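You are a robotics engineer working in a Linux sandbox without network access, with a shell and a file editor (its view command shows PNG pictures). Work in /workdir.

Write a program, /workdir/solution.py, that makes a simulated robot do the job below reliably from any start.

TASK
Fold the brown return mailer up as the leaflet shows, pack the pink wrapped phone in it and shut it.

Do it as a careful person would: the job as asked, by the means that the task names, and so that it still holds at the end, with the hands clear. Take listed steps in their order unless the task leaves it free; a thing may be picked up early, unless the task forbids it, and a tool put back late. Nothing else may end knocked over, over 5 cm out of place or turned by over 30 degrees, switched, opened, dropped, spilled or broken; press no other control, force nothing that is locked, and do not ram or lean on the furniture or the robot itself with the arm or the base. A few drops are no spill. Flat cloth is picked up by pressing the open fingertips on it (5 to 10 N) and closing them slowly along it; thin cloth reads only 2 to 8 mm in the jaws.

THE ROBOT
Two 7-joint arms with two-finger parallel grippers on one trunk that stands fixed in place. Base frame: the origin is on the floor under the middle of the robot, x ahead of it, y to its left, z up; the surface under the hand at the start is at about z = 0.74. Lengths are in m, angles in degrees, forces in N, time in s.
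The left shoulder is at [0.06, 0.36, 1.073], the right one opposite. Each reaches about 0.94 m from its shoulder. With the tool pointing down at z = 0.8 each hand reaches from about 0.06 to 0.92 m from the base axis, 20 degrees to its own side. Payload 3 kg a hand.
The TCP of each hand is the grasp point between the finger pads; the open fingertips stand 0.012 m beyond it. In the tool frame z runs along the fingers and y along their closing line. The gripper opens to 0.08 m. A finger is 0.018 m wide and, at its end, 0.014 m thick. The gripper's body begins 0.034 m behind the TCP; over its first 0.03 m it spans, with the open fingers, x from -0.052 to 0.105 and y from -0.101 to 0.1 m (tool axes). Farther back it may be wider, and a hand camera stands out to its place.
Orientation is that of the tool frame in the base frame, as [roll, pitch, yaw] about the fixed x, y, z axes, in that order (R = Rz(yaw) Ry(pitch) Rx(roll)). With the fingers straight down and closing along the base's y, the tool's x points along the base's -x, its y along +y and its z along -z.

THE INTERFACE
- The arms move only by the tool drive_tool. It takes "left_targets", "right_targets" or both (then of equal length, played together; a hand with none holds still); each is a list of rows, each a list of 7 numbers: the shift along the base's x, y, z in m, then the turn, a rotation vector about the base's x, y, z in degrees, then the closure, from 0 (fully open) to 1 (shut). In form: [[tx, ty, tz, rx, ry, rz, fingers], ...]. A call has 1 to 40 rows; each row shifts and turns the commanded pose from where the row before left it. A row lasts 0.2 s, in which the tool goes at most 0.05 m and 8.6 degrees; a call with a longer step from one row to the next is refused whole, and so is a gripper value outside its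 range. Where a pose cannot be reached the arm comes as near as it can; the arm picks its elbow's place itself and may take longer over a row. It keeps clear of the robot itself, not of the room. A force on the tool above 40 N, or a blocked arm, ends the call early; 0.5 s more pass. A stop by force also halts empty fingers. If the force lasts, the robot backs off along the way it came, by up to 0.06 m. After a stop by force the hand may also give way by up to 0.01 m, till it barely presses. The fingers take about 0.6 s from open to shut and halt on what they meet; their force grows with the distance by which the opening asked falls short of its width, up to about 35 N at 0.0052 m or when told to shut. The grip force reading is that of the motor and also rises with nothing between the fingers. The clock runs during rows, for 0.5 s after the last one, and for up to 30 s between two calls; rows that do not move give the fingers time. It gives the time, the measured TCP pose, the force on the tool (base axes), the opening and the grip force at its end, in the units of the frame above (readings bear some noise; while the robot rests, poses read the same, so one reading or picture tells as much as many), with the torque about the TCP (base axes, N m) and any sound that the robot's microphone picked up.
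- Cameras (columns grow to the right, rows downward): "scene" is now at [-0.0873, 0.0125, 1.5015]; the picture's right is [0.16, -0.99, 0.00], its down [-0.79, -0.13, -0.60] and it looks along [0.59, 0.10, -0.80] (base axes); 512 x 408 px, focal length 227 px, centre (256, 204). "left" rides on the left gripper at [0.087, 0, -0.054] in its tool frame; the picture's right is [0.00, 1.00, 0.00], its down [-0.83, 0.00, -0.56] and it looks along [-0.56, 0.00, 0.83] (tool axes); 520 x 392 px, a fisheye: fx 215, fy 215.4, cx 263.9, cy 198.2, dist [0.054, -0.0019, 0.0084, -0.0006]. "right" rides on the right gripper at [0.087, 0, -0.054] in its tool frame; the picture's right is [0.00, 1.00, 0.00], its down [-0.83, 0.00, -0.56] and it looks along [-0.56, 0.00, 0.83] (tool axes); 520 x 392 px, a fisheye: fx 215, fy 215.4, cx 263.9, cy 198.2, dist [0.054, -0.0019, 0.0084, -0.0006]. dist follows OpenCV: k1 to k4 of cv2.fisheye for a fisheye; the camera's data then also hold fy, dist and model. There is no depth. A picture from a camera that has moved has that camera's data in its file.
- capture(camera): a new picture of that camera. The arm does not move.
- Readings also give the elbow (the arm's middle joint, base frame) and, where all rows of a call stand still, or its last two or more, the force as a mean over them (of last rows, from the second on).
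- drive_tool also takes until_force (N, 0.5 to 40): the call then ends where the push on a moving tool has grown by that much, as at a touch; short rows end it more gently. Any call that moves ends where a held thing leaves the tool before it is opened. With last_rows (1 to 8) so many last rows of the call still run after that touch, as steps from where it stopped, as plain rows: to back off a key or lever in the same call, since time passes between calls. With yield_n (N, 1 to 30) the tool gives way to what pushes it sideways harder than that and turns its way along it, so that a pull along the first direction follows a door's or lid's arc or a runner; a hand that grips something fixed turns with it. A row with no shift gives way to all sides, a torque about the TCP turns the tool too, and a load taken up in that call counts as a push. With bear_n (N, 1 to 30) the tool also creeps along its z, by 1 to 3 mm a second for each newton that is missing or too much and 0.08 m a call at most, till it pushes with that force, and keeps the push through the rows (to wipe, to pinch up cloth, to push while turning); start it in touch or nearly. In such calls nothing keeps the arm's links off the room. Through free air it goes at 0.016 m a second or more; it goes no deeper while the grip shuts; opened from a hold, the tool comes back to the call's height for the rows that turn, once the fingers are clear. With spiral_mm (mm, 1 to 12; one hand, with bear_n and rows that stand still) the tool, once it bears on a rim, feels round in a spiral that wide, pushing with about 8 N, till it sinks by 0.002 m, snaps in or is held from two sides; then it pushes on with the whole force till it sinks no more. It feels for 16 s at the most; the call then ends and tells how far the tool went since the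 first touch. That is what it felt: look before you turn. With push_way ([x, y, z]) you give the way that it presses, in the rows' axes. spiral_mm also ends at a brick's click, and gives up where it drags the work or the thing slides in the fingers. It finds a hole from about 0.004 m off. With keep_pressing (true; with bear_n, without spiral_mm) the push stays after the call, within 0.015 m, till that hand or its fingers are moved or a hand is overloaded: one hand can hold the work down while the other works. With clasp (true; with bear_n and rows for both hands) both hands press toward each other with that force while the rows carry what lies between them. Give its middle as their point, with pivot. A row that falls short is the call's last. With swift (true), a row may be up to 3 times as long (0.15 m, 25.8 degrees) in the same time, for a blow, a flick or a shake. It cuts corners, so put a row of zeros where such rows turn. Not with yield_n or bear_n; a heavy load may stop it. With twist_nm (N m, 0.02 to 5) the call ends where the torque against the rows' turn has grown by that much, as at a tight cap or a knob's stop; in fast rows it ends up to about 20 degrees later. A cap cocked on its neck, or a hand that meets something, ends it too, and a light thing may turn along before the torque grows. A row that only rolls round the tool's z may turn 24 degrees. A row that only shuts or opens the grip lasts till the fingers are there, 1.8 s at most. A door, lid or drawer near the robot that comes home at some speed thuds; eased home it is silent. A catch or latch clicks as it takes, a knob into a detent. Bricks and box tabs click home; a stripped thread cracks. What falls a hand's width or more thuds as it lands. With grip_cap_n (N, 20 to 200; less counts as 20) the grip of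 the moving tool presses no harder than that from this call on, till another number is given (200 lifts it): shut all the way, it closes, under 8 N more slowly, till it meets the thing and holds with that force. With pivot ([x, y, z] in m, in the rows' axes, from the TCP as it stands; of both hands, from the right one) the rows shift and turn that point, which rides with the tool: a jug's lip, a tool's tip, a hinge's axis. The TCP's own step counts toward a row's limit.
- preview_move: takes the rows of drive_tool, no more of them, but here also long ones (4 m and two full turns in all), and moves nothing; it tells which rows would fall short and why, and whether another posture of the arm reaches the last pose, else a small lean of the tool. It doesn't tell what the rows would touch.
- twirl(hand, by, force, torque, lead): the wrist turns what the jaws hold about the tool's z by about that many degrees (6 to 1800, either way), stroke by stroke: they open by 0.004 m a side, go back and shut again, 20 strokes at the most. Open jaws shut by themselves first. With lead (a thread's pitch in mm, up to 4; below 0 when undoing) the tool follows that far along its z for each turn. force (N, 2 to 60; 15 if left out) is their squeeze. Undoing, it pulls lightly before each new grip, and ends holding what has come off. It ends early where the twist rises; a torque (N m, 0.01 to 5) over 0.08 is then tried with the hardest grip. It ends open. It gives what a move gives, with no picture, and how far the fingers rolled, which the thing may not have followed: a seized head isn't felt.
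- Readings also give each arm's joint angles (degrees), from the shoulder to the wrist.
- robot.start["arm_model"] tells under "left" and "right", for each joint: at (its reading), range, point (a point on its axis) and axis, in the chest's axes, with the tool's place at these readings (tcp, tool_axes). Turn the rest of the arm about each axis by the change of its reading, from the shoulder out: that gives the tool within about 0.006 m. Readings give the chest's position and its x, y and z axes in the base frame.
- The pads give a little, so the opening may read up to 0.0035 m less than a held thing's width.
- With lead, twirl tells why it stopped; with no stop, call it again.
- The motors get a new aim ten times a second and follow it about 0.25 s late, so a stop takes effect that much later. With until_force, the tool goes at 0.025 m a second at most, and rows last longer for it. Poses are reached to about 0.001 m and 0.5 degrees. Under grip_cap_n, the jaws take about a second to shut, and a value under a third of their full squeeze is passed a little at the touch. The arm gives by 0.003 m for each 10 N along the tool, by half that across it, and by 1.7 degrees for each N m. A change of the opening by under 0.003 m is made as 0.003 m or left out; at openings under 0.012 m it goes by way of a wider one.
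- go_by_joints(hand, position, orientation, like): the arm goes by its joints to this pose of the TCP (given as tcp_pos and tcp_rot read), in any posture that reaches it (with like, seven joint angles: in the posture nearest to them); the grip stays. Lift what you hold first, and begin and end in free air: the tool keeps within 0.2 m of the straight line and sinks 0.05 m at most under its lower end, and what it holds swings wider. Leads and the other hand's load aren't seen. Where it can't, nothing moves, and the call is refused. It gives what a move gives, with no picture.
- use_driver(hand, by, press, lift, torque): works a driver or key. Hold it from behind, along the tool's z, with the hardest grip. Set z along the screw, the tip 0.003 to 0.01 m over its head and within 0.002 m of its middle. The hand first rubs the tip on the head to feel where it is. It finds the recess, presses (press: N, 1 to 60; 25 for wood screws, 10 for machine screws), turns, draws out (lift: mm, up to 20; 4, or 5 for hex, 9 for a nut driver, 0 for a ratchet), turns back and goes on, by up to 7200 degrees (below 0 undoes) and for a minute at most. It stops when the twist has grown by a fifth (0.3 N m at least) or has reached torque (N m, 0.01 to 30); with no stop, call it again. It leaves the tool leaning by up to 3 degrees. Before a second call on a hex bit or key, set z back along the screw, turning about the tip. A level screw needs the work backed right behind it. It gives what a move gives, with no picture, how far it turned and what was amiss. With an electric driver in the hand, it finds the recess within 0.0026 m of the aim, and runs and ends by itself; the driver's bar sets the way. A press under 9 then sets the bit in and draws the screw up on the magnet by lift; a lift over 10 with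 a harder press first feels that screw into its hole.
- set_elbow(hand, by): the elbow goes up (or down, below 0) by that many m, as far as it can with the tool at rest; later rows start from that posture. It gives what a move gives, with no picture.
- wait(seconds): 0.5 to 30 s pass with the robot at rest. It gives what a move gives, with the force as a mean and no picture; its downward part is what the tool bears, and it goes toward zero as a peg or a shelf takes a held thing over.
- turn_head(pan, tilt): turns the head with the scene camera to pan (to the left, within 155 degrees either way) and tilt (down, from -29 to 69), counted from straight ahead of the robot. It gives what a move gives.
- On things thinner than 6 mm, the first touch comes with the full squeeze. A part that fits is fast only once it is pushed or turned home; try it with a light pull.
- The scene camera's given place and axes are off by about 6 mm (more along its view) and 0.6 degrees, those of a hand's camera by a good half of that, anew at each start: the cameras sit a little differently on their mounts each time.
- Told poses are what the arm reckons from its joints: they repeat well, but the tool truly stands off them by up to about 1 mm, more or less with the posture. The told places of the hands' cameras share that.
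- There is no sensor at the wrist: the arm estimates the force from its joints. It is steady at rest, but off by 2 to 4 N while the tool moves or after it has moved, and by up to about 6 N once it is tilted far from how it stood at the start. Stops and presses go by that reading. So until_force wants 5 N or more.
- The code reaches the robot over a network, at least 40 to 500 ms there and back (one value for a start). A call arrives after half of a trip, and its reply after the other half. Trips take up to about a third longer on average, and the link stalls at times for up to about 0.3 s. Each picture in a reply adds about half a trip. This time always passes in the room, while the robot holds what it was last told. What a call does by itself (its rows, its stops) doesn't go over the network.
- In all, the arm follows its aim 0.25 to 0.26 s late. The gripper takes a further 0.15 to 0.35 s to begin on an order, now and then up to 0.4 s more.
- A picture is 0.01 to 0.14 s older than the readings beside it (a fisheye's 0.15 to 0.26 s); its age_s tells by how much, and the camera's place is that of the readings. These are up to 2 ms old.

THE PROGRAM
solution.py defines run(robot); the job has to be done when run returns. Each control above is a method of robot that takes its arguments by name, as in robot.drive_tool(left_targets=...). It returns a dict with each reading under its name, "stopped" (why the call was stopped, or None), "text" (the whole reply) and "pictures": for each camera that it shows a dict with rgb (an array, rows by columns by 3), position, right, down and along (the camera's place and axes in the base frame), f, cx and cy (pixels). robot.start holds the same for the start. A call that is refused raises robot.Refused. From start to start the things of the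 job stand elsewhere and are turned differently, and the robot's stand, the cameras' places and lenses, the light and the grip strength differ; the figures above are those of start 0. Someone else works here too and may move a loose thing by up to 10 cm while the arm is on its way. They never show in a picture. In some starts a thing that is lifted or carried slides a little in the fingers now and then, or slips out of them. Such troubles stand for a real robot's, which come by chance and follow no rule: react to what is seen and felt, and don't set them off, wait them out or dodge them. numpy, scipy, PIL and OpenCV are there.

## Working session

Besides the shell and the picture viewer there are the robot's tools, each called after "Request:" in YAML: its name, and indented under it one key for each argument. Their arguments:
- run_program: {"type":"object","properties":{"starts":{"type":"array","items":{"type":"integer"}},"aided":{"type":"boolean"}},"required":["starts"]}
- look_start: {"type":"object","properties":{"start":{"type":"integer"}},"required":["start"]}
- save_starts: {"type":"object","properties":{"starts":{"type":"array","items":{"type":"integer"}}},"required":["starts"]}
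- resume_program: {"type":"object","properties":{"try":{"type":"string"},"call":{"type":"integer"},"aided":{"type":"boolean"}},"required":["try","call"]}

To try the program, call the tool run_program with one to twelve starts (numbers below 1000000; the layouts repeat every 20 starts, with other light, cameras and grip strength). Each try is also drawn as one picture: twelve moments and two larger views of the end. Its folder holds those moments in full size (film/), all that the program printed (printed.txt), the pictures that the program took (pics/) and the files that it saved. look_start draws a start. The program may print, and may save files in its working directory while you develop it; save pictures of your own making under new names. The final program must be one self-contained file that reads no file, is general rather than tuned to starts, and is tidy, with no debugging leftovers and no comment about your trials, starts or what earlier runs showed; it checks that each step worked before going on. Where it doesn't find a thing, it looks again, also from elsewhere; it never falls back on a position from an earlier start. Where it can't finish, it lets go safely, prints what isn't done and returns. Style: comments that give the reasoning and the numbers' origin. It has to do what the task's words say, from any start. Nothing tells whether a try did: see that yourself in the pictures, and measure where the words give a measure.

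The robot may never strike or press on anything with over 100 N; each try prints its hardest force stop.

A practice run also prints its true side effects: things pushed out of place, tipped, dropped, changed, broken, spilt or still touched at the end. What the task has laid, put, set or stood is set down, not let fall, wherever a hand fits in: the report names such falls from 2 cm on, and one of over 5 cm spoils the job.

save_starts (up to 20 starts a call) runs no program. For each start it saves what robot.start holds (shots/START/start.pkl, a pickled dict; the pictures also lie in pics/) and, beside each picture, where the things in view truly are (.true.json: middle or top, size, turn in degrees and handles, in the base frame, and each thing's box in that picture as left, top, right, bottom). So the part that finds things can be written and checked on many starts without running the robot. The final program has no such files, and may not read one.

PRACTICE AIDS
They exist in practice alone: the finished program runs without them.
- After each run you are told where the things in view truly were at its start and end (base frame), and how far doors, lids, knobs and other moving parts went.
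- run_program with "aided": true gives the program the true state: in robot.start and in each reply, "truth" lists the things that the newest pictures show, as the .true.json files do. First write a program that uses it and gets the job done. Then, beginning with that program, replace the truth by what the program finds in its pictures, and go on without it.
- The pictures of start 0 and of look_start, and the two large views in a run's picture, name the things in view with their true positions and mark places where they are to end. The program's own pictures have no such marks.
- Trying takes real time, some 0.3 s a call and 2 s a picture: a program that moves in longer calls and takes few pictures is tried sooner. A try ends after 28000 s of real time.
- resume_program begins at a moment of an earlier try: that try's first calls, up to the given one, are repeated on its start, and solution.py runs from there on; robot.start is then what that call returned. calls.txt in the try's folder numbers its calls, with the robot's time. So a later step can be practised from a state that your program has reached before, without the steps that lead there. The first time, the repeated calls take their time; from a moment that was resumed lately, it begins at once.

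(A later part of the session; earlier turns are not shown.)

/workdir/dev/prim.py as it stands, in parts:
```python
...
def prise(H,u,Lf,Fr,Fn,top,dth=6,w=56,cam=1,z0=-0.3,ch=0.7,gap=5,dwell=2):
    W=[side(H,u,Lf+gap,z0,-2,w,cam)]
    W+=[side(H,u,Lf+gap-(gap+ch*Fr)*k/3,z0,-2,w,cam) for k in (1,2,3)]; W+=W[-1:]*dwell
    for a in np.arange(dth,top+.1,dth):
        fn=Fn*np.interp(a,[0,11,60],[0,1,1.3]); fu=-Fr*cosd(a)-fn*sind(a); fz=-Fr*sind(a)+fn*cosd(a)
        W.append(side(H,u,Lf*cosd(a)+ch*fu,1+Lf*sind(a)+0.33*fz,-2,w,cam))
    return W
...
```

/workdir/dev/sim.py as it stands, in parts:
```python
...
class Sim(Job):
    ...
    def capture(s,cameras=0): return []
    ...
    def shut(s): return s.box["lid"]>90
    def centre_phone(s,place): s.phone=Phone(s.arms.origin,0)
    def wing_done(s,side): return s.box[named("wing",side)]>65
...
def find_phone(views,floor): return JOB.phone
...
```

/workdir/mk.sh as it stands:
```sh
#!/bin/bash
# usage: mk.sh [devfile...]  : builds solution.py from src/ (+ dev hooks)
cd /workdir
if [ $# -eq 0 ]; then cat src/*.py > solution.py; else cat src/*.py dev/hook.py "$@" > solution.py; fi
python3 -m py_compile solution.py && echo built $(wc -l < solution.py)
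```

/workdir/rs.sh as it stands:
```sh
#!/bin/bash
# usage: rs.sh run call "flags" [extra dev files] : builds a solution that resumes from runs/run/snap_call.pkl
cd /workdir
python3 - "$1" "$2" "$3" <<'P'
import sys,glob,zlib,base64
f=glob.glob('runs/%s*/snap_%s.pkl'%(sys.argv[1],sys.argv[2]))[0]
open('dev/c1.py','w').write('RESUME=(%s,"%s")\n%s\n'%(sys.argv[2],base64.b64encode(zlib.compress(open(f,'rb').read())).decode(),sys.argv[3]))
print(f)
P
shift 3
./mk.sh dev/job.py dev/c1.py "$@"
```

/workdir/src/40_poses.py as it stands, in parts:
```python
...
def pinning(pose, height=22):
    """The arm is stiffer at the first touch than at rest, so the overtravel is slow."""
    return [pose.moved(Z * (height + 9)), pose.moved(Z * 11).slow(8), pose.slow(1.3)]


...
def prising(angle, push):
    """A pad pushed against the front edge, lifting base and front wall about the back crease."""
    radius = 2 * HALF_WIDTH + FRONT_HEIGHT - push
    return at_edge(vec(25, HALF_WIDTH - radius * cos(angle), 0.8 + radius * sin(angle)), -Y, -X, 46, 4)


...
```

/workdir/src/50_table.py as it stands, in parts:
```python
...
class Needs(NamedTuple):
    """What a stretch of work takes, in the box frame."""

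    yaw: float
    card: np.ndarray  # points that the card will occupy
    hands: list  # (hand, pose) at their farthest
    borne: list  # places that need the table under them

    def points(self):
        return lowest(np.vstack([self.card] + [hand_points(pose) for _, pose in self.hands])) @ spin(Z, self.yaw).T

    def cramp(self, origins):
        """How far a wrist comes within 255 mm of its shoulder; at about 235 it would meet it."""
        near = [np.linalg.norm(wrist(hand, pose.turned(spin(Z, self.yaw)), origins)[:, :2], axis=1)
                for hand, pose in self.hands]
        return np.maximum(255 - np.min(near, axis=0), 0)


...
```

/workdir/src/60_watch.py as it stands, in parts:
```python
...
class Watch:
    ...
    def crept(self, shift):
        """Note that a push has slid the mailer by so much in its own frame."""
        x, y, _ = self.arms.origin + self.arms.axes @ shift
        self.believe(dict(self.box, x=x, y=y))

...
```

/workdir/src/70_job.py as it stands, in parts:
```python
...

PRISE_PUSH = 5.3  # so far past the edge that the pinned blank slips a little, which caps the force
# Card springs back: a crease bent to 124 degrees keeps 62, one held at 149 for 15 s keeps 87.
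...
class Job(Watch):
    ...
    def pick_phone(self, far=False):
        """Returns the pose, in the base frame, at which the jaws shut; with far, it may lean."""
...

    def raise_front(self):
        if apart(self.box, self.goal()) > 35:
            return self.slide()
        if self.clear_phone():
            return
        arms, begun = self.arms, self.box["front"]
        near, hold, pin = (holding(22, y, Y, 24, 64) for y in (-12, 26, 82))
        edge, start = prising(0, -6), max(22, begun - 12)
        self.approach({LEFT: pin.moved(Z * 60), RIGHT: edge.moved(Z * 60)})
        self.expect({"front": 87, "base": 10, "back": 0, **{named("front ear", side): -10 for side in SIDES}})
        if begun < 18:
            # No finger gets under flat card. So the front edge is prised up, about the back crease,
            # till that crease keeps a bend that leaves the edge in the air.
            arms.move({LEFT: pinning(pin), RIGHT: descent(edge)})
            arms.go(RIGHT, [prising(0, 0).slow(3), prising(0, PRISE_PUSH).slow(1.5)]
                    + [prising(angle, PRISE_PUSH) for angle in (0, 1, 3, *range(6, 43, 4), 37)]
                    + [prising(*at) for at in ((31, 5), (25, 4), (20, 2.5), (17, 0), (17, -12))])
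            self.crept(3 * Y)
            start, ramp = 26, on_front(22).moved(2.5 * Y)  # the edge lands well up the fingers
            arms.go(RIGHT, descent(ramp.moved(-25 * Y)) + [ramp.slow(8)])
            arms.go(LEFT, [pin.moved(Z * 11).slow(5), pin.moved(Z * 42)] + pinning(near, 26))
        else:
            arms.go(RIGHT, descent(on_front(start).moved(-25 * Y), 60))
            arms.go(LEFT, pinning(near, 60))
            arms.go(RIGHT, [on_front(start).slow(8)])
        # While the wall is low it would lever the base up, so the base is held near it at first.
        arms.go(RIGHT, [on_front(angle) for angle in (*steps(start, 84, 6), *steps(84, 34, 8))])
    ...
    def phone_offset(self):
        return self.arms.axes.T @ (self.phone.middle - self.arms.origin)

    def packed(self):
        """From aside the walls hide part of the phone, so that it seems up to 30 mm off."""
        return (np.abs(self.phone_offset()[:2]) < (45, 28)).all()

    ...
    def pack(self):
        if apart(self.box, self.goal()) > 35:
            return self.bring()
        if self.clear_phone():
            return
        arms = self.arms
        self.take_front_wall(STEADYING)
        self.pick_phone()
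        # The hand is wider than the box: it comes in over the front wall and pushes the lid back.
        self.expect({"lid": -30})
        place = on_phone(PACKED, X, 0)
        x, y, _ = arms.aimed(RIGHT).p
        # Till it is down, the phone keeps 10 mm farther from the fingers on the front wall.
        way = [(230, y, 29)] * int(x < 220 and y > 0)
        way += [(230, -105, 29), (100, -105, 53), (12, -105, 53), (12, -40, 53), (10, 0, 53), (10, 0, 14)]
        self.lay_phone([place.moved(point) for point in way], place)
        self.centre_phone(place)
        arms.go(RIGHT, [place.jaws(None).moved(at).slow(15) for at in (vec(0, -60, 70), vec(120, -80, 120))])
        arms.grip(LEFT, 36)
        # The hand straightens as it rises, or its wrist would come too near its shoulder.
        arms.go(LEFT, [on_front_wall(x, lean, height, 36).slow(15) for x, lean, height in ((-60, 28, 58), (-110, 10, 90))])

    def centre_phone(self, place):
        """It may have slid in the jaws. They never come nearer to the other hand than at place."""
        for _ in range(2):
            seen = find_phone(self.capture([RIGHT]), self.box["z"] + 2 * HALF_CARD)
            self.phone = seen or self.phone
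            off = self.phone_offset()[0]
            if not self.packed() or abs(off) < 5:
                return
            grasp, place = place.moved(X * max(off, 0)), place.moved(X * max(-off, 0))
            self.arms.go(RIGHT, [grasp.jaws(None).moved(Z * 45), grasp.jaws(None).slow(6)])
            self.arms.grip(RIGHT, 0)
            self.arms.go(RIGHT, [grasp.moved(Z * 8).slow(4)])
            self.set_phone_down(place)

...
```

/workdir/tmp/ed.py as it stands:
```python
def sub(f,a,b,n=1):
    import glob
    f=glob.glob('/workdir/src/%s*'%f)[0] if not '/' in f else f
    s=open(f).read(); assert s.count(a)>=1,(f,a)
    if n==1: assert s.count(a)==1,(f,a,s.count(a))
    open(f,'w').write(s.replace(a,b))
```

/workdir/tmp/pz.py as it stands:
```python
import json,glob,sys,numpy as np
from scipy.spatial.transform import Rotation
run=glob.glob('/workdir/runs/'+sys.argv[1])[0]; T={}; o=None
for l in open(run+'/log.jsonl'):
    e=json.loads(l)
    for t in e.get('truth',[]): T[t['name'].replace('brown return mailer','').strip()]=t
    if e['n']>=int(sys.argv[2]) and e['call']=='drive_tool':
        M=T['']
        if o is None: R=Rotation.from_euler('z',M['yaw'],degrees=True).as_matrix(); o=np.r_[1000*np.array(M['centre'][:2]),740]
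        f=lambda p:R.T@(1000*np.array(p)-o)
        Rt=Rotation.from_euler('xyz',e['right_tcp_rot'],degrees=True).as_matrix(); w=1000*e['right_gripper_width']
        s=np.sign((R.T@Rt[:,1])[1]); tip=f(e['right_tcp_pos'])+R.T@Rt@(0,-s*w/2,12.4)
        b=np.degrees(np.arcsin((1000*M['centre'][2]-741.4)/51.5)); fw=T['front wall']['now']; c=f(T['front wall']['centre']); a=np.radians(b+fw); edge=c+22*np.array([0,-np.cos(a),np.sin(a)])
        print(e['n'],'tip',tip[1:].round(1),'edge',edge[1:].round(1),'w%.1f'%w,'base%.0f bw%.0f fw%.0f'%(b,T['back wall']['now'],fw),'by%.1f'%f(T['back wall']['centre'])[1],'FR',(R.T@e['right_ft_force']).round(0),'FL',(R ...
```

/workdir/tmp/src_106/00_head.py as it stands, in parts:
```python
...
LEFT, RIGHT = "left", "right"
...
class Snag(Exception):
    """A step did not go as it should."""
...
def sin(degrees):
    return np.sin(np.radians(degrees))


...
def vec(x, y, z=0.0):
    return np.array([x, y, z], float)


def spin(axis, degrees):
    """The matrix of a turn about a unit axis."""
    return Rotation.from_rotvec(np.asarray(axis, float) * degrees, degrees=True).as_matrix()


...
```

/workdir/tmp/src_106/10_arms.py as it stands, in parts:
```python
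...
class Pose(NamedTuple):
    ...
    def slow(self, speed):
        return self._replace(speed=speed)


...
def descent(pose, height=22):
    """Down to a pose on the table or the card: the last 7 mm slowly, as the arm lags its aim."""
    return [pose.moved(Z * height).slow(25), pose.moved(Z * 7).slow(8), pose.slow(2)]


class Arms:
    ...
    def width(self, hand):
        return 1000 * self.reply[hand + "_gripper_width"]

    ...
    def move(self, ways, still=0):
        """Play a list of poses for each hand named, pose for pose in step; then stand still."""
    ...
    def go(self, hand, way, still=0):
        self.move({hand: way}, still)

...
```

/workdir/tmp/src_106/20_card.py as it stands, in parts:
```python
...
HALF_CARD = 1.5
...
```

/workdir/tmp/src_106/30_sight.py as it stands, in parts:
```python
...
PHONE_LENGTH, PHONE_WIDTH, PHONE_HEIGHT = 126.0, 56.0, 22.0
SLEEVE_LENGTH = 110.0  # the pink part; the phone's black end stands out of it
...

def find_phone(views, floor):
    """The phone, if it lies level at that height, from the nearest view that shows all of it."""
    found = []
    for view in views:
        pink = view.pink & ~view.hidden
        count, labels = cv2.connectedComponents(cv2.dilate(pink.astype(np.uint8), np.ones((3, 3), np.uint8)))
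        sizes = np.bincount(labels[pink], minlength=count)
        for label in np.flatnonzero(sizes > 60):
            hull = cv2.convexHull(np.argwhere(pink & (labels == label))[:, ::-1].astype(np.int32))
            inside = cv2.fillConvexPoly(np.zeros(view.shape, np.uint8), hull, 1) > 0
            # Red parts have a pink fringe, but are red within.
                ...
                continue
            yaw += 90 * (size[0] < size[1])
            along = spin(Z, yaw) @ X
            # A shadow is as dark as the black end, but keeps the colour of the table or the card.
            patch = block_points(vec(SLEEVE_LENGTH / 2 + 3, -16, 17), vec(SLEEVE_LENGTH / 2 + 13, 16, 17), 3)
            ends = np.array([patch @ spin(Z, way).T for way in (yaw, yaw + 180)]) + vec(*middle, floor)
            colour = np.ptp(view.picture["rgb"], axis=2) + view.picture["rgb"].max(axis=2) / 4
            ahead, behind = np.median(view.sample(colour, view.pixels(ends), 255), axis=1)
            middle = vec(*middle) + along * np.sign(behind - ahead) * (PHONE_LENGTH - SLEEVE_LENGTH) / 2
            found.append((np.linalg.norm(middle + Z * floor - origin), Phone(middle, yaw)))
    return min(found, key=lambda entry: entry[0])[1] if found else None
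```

```bash
cd /workdir; export OMP_NUM_THREADS=1; cat > tmp/e1.py <<'E'
exec(open('tmp/ed.py').read())
sub('70','''            # No finger gets under flat card. So the front edge is prised up, about the back crease,
            # till that crease keeps a bend that leaves the edge in the air.
            arms.move({LEFT: pinning(pin), RIGHT: descent(edge)})
            arms.go(RIGHT, [prising(0, 0).slow(3), prising(0, PRISE_PUSH).slow(1.5)]
                    + [prising(angle, PRISE_PUSH) for angle in (0, 1, 3, *range(6, 43, 4), 37)]
                    + [prising(*at) for at in ((31, 5), (25, 4), (20, 2.5), (17, 0), (17, -12))])
            self.crept(3 * Y)
''','''            arms.go(LEFT, pinning(pin))
            self.prise()
''')
sub('70','''    def raise_front(self):
''','''    def prise(self):
        """No finger gets under flat card. So the front edge is prised up, about the back crease,
        till that crease keeps a bend that leaves the edge in the air."""
        arms = self.arms
        for _ in range(3):
            arms.go(RIGHT, descent(prising(0, -6), 40))
            slack = arms.width(RIGHT)
            arms.go(RIGHT, [prising(0, 0).slow(3), prising(0, PRISE_PUSH).slow(1.5)]
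                    + [prising(angle, PRISE_PUSH) for angle in (0, 1, 3, *range(6, 43, 6))])
            held = arms.width(RIGHT) > slack + 0.7  # the edge pushes the jaws open by 1 to 2 mm
            arms.go(RIGHT, [prising(*at) for at in ((37, PRISE_PUSH), (31, 5.5), (25, 4.5), (20, 3), (17, 0), (17, -12))])
            if held:
                return self.crept(3.5 * Y)
        raise Snag("the front edge slips off the finger")

    def raise_front(self):
''')
sub('70','PRISE_PUSH = 5.3','PRISE_PUSH = 6.0')
sub('40','0.8 + radius * sin(angle))','0.4 + radius * sin(angle))')
# phone: black end carried over
sub('30','''def find_phone(views, floor):
    """The phone, if it lies level at that height, from the nearest view that shows all of it."""
''','''def find_phone(views, floor, black_end=None):
    """The phone, if it lies level at that height, from the nearest view that shows all of it.

    In the shade of the box its black end is hard to tell, so there the way of that end is given.
    """
''')
sub('30','''            middle = vec(*middle) + along * np.sign(behind - ahead) * (PHONE_LENGTH - SLEEVE_LENGTH) / 2
''','''            yaw += 180 * (ahead > behind if black_end is None else along @ black_end < 0)
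            middle = vec(*middle) + spin(Z, yaw) @ X * (PHONE_LENGTH - SLEEVE_LENGTH) / 2
''')
sub('30','''    yaw: float

    def outline''','''    yaw: float  # toward its black end

    def outline''')
sub('70','''        self.pick_phone()
''','''        camera = self.pick_phone().R[:, 0]
        black_end = arms.axes @ X * np.sign(camera @ spin(Z, self.phone.yaw) @ X)  # once it is packed
''')
sub('70','self.centre_phone(place)','self.centre_phone(place, black_end)')
sub('70','''    def centre_phone(self, place):''','''    def centre_phone(self, place, black_end):''')
sub('70','''            seen = find_phone(self.capture([RIGHT]), self.box["z"] + 2 * HALF_CARD)
            self.phone = seen or self.phone
            off = self.phone_offset()[0]
            if not self.packed() or abs(off) < 5:
                return
''','''            seen = find_phone(self.capture([RIGHT]), self.box["z"] + 2 * HALF_CARD, black_end)
            self.phone = seen or self.phone
            off = self.phone_offset()[0] + 3  # its shaded end face, toward the camera, does not show pink
            if not seen or not self.packed() or abs(off) < 5:
                return
''')
E
python3 tmp/e1.py; sed -i 's/def centre_phone(s,place):/def centre_phone(s,place,b):/' dev/sim.py; cat > dev/x1.py <<'E'
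_p=Job.prise
def _twice(self): _p(self); self.crept(-3.5*Y); _p(self)
Job.prise=_twice
E
./rs.sh 108_start53 99 "STOP=3" dev/x1.py
```

```text
runs/108_start53/snap_99.pkl
built 2172
```

Request:
resume_program:
  try: "108_start53"
  call: 99
  aided: true

```text
start 53: the program ran to its end; ended at 444 s after 125 calls; force stops 0; side effects: none; picture: runs/110_start53/film.png
truly, at the start (base frame, m): brown return mailer middle [0.504, 0.242, 0.741], turned -57.0 degrees; pink wrapped phone middle [0.4, -0.144, 0.751], turned 35.0 degrees; brown return mailer inside top [0.507, 0.244, 0.743], turned -57.0 degrees; brown return mailer left back ear middle [0.504, 0.376, 0.741], turned to 0.0 degrees (shut 90.0, open 0.0); brown return mailer left outer wall middle [0.441, 0.34, 0.741], turned to -0.0 degrees (shut 90.0, open 0.0); brown return mailer left wall top middle [0.427, 0.361, 0.741], turned to 0.0 degrees (shut 90.0, open 0.0); brown return mailer left inner wall middle [0.413, 0.382, 0.741], turned to 0.0 degrees (shut 90.0, open 0.0); brown return mailer left lid wing middle [0.575, 0.405, 0.741], turned to 0.0 degrees (shut 90.0, open 0.0); brown return mailer back wall middle [0.566, 0.283, 0.741], turned to -0.0 degrees (shut 90.0, open 0.0); brown return mailer left front ear middle [0.382, 0.297, 0.741], turned to -0.0 degrees (shut 90.0, open 0.0); brown return mailer lid middle [0.627, 0.322, 0.741], turned to -0.0 degrees (shut 90.0, open 0.0); brown return mailer front wall middle [0.442, 0.202, 0.741], turned to 0.0 degrees (shut 90.0, open 0.0); brown return mailer tuck flap middle [0.685, 0.359, 0.741], turned to -0.0 degrees (shut 90.0, open 0.0); brown return mailer right back ear middle [0.626, 0.188, 0.741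], turned to 0.0 degrees (shut 90.0, open 0.0); brown return mailer right lid wing middle [0.681, 0.241, 0.741], turned to 0.0 degrees (shut 90.0, open 0.0); brown return mailer right outer wall middle [0.567, 0.145, 0.741], turned to -0.0 degrees (shut 90.0, open 0.0)
truly, at the end (base frame, m): brown return mailer middle [0.457, 0.119, 0.741], turned 2.0 degrees; pink wrapped phone middle [0.63, -0.194, 0.751], turned 30.0 degrees; brown return mailer inside top [0.457, 0.123, 0.743], turned 2.0 degrees; brown return mailer front wall middle [0.46, 0.046, 0.742], turned to 1.4 degrees (shut 90.0, open 0.0); brown return mailer tuck flap middle [0.449, 0.329, 0.785], turned to 0.0 degrees (shut 90.0, open 0.0); brown return mailer left front ear middle [0.348, 0.042, 0.742], turned to 0.1 degrees (shut 90.0, open 0.0); brown return mailer lid middle [0.452, 0.262, 0.766], turned to 0.4 degrees (shut 90.0, open 0.0); brown return mailer right front ear middle [0.572, 0.051, 0.742], turned to 0.0 degrees (shut 90.0, open 0.0); brown return mailer right lid wing middle [0.549, 0.268, 0.767], turned to 0.2 degrees (shut 90.0, open 0.0); brown return mailer left outer wall middle [0.341, 0.115, 0.742], turned to 1.1 degrees (shut 90.0, open 0.0); brown return mailer left lid wing middle [0.354, 0.26, 0.767], turned to 0.1 degrees (shut 90.0, open 0.0); brown return mailer right outer wall middle [0.573, 0.124, 0.742], turned to 1.1 degrees (shut 90.0, open 0.0); brown return mailer left wall top middle [0.316, 0.114, 0.742], turned to -0.0 degrees (shut 90.0, open 0.0); brown return mailer back wall middle [0.455, 0.193, 0.747], turned to 15.0 degrees (shut 90.0, open 0.0); brown return mailer right wall top middle [0.599, 0.125, 0.742], turned to -0.0 degrees (shut 90.0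, open 0.0); brown return mailer left inner wall middle [0.291, 0.113, 0.743], turned to 0.0 degrees (shut 90.0, open 0.0)
truly, parts that move: brown return mailer left back ear turns from 90 (shut) to 0 (open) degrees: 0 at the start, 0 to 0.1 on the way, 0.1 at the end; brown return mailer left outer wall turns from 90 (shut) to 0 (open) degrees: -0 at the start, -0 to 2.4 on the way, 1.1 at the end; brown return mailer left wall top turns from 90 (shut) to 0 (open) degrees: 0 at the start, 0 to 0 on the way, -0 at the end; brown return mailer left inner wall turns from 90 (shut) to 0 (open) degrees: 0 at the start, 0 to 0 on the way, 0 at the end; brown return mailer left lid wing turns from 90 (shut) to 0 (open) degrees: 0 at the start, 0 to 0.1 on the way, 0.1 at the end; brown return mailer back wall turns from 90 (shut) to 0 (open) degrees: -0 at the start, -0 to 42 on the way, 15 at the end; brown return mailer left front ear turns from 90 (shut) to 0 (open) degrees: -0 at the start, -0 to 0.1 on the way, 0.1 at the end; brown return mailer lid turns from 90 (shut) to 0 (open) degrees: -0 at the start, -0 to 0.5 on the way, 0.4 at the end
Trying again to raise the front wall: the front edge slips off the finger
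 3:n132 457,118,1   fwall=2/1;Trying again to raise the front wall: the front edge slips off the finger
 3:n163 458,119,2   fwall=2/1;Trying again to raise the front wall: the front edge slips off the finger
 3:n194 456,119,2   fwall=2/1;Trying again to raise the front wall: the front edge slips off the finger
 3:n222 457,120,2   fwall=2/1;NOT DONE raise the front wall it does not work after several tries
```

```bash
cd /workdir; python3 tmp/pz.py 110_start53 12 | head -18
```

```text
12 tip [-101.6   61. ] edge [-96.    2.3] w45.8 base1 bw0 fw0 by74.0 FR [-0.  0.  0.] FL [-2.  1. 21.]
13 tip [-101.7    0.9] edge [-96.    2.3] w45.8 base1 bw0 fw0 by74.0 FR [-1. -0.  1.] FL [-2.  1. 21.]
14 tip [-58.6  97.8] edge [-58.3  97.8] w47.7 base39 bw38 fw7 by75.0 FR [ -1. -11.   7.] FL [-2.  3. 21.]
15 tip [-101.5   47.4] edge [-90.2  37.9] w45.8 base14 bw14 fw1 by75.0 FR [-1.  3. -1.] FL [-3.  4. 22.]
16 tip [-102.4    1.2] edge [-95.    3.6] w45.8 base1 bw1 fw1 by75.0 FR [-1.  0.  3.] FL [-2.  3. 21.]
17 tip [-55.9  95.4] edge [-55.2 101.9] w46.4 base42 bw41 fw4 by75.0 FR [-0. -7.  1.] FL [-2.  3. 21.]
18 tip [-101.8   47.5] edge [-89.1  41.3] w45.8 base15 bw15 fw1 by75.0 FR [-0.  0. -0.] FL [-2.  3. 22.]
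19 tip [-102.9    1.1] edge [-95.    3.6] w45.8 base1 bw0 fw1 by75.0 FR [-0.  1.  2.] FL [-2.  3. 22.]
20 tip [-56.2  95.2] edge [-55.3 101.8] w46.4 base42 bw41 fw4 by75.0 FR [ 0. -4.  2.] FL [-1.  3. 21.]
21 tip [-101.7   47.1] edge [-89.1  41.3] w45.8 base15 bw15 fw1 by75.0 FR [-2.  1.  0.] FL [-2.  3. 21.]
22 tip [-102.9    1.1] edge [-95.    3.6] w45.8 base1 bw1 fw1 by75.0 FR [-2.  1.  2.] FL [-1.  3. 20.]
23 tip [-56.6  95.1] edge [-55.3 101.8] w46.5 base42 bw41 fw4 by75.0 FR [ 1. -4.  2.] FL [-1.  3. 21.]
24 tip [-101.8   46.4] edge [-89.1  40.3] w45.8 base15 bw15 fw1 by75.0 FR [0. 1. 0.] FL [-2.  4. 22.]
25 tip [-102.1   46.6] edge [-90.   40.3] w45.8 base15 bw15 fw1 by75.1 FR [0. 1. 0.] FL [ 1. -1.  5.]
26 tip [-102.1   46.5] edge [-95.    2.3] w45.8 base-0 bw15 fw1 by74.1 FR [ 0.  1. -0.] FL [ 1. -2. -0.]
27 tip [-108.9   46.1] edge [-95.    2.3] w59.7 base-0 bw15 fw1 by74.1 FR [ 0.  1. -0.] FL [ 1. -2.  0.]
28 tip [-112.6  206.8] edge [-95.    2.3] w59.7 base-0 bw15 fw1 by74.1 FR [ 1.  0. -0.] FL [ 1. -3. -0.]
29 tip [-125.1  205.8] edge [-95.    2.3] w79.6 base-0 bw15 fw1 by74.1 FR [ 0. -0.  0.] FL [-0. -2.  1.]
```

```bash
cd /workdir; export OMP_NUM_THREADS=1; cat > tmp/e1.py <<'E'
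exec(open('tmp/ed.py').read())
sub('70','''        till that crease keeps a bend that leaves the edge in the air."""
        arms = self.arms
        for _ in range(3):''','''        till that crease keeps a bend that leaves the edge in the air.

        If the edge slips off early, the small bend sets it higher on the pad the second time.
        """
        arms = self.arms
        for _ in range(2):''')
sub('70','''                return self.crept(3.5 * Y)
        raise Snag("the front edge slips off the finger")
''','''                break
        self.crept(3.5 * Y)
''')
E
python3 tmp/e1.py; echo "CHEAT=False" > dev/c1.py; ./mk.sh
```

```text
built 2064
```

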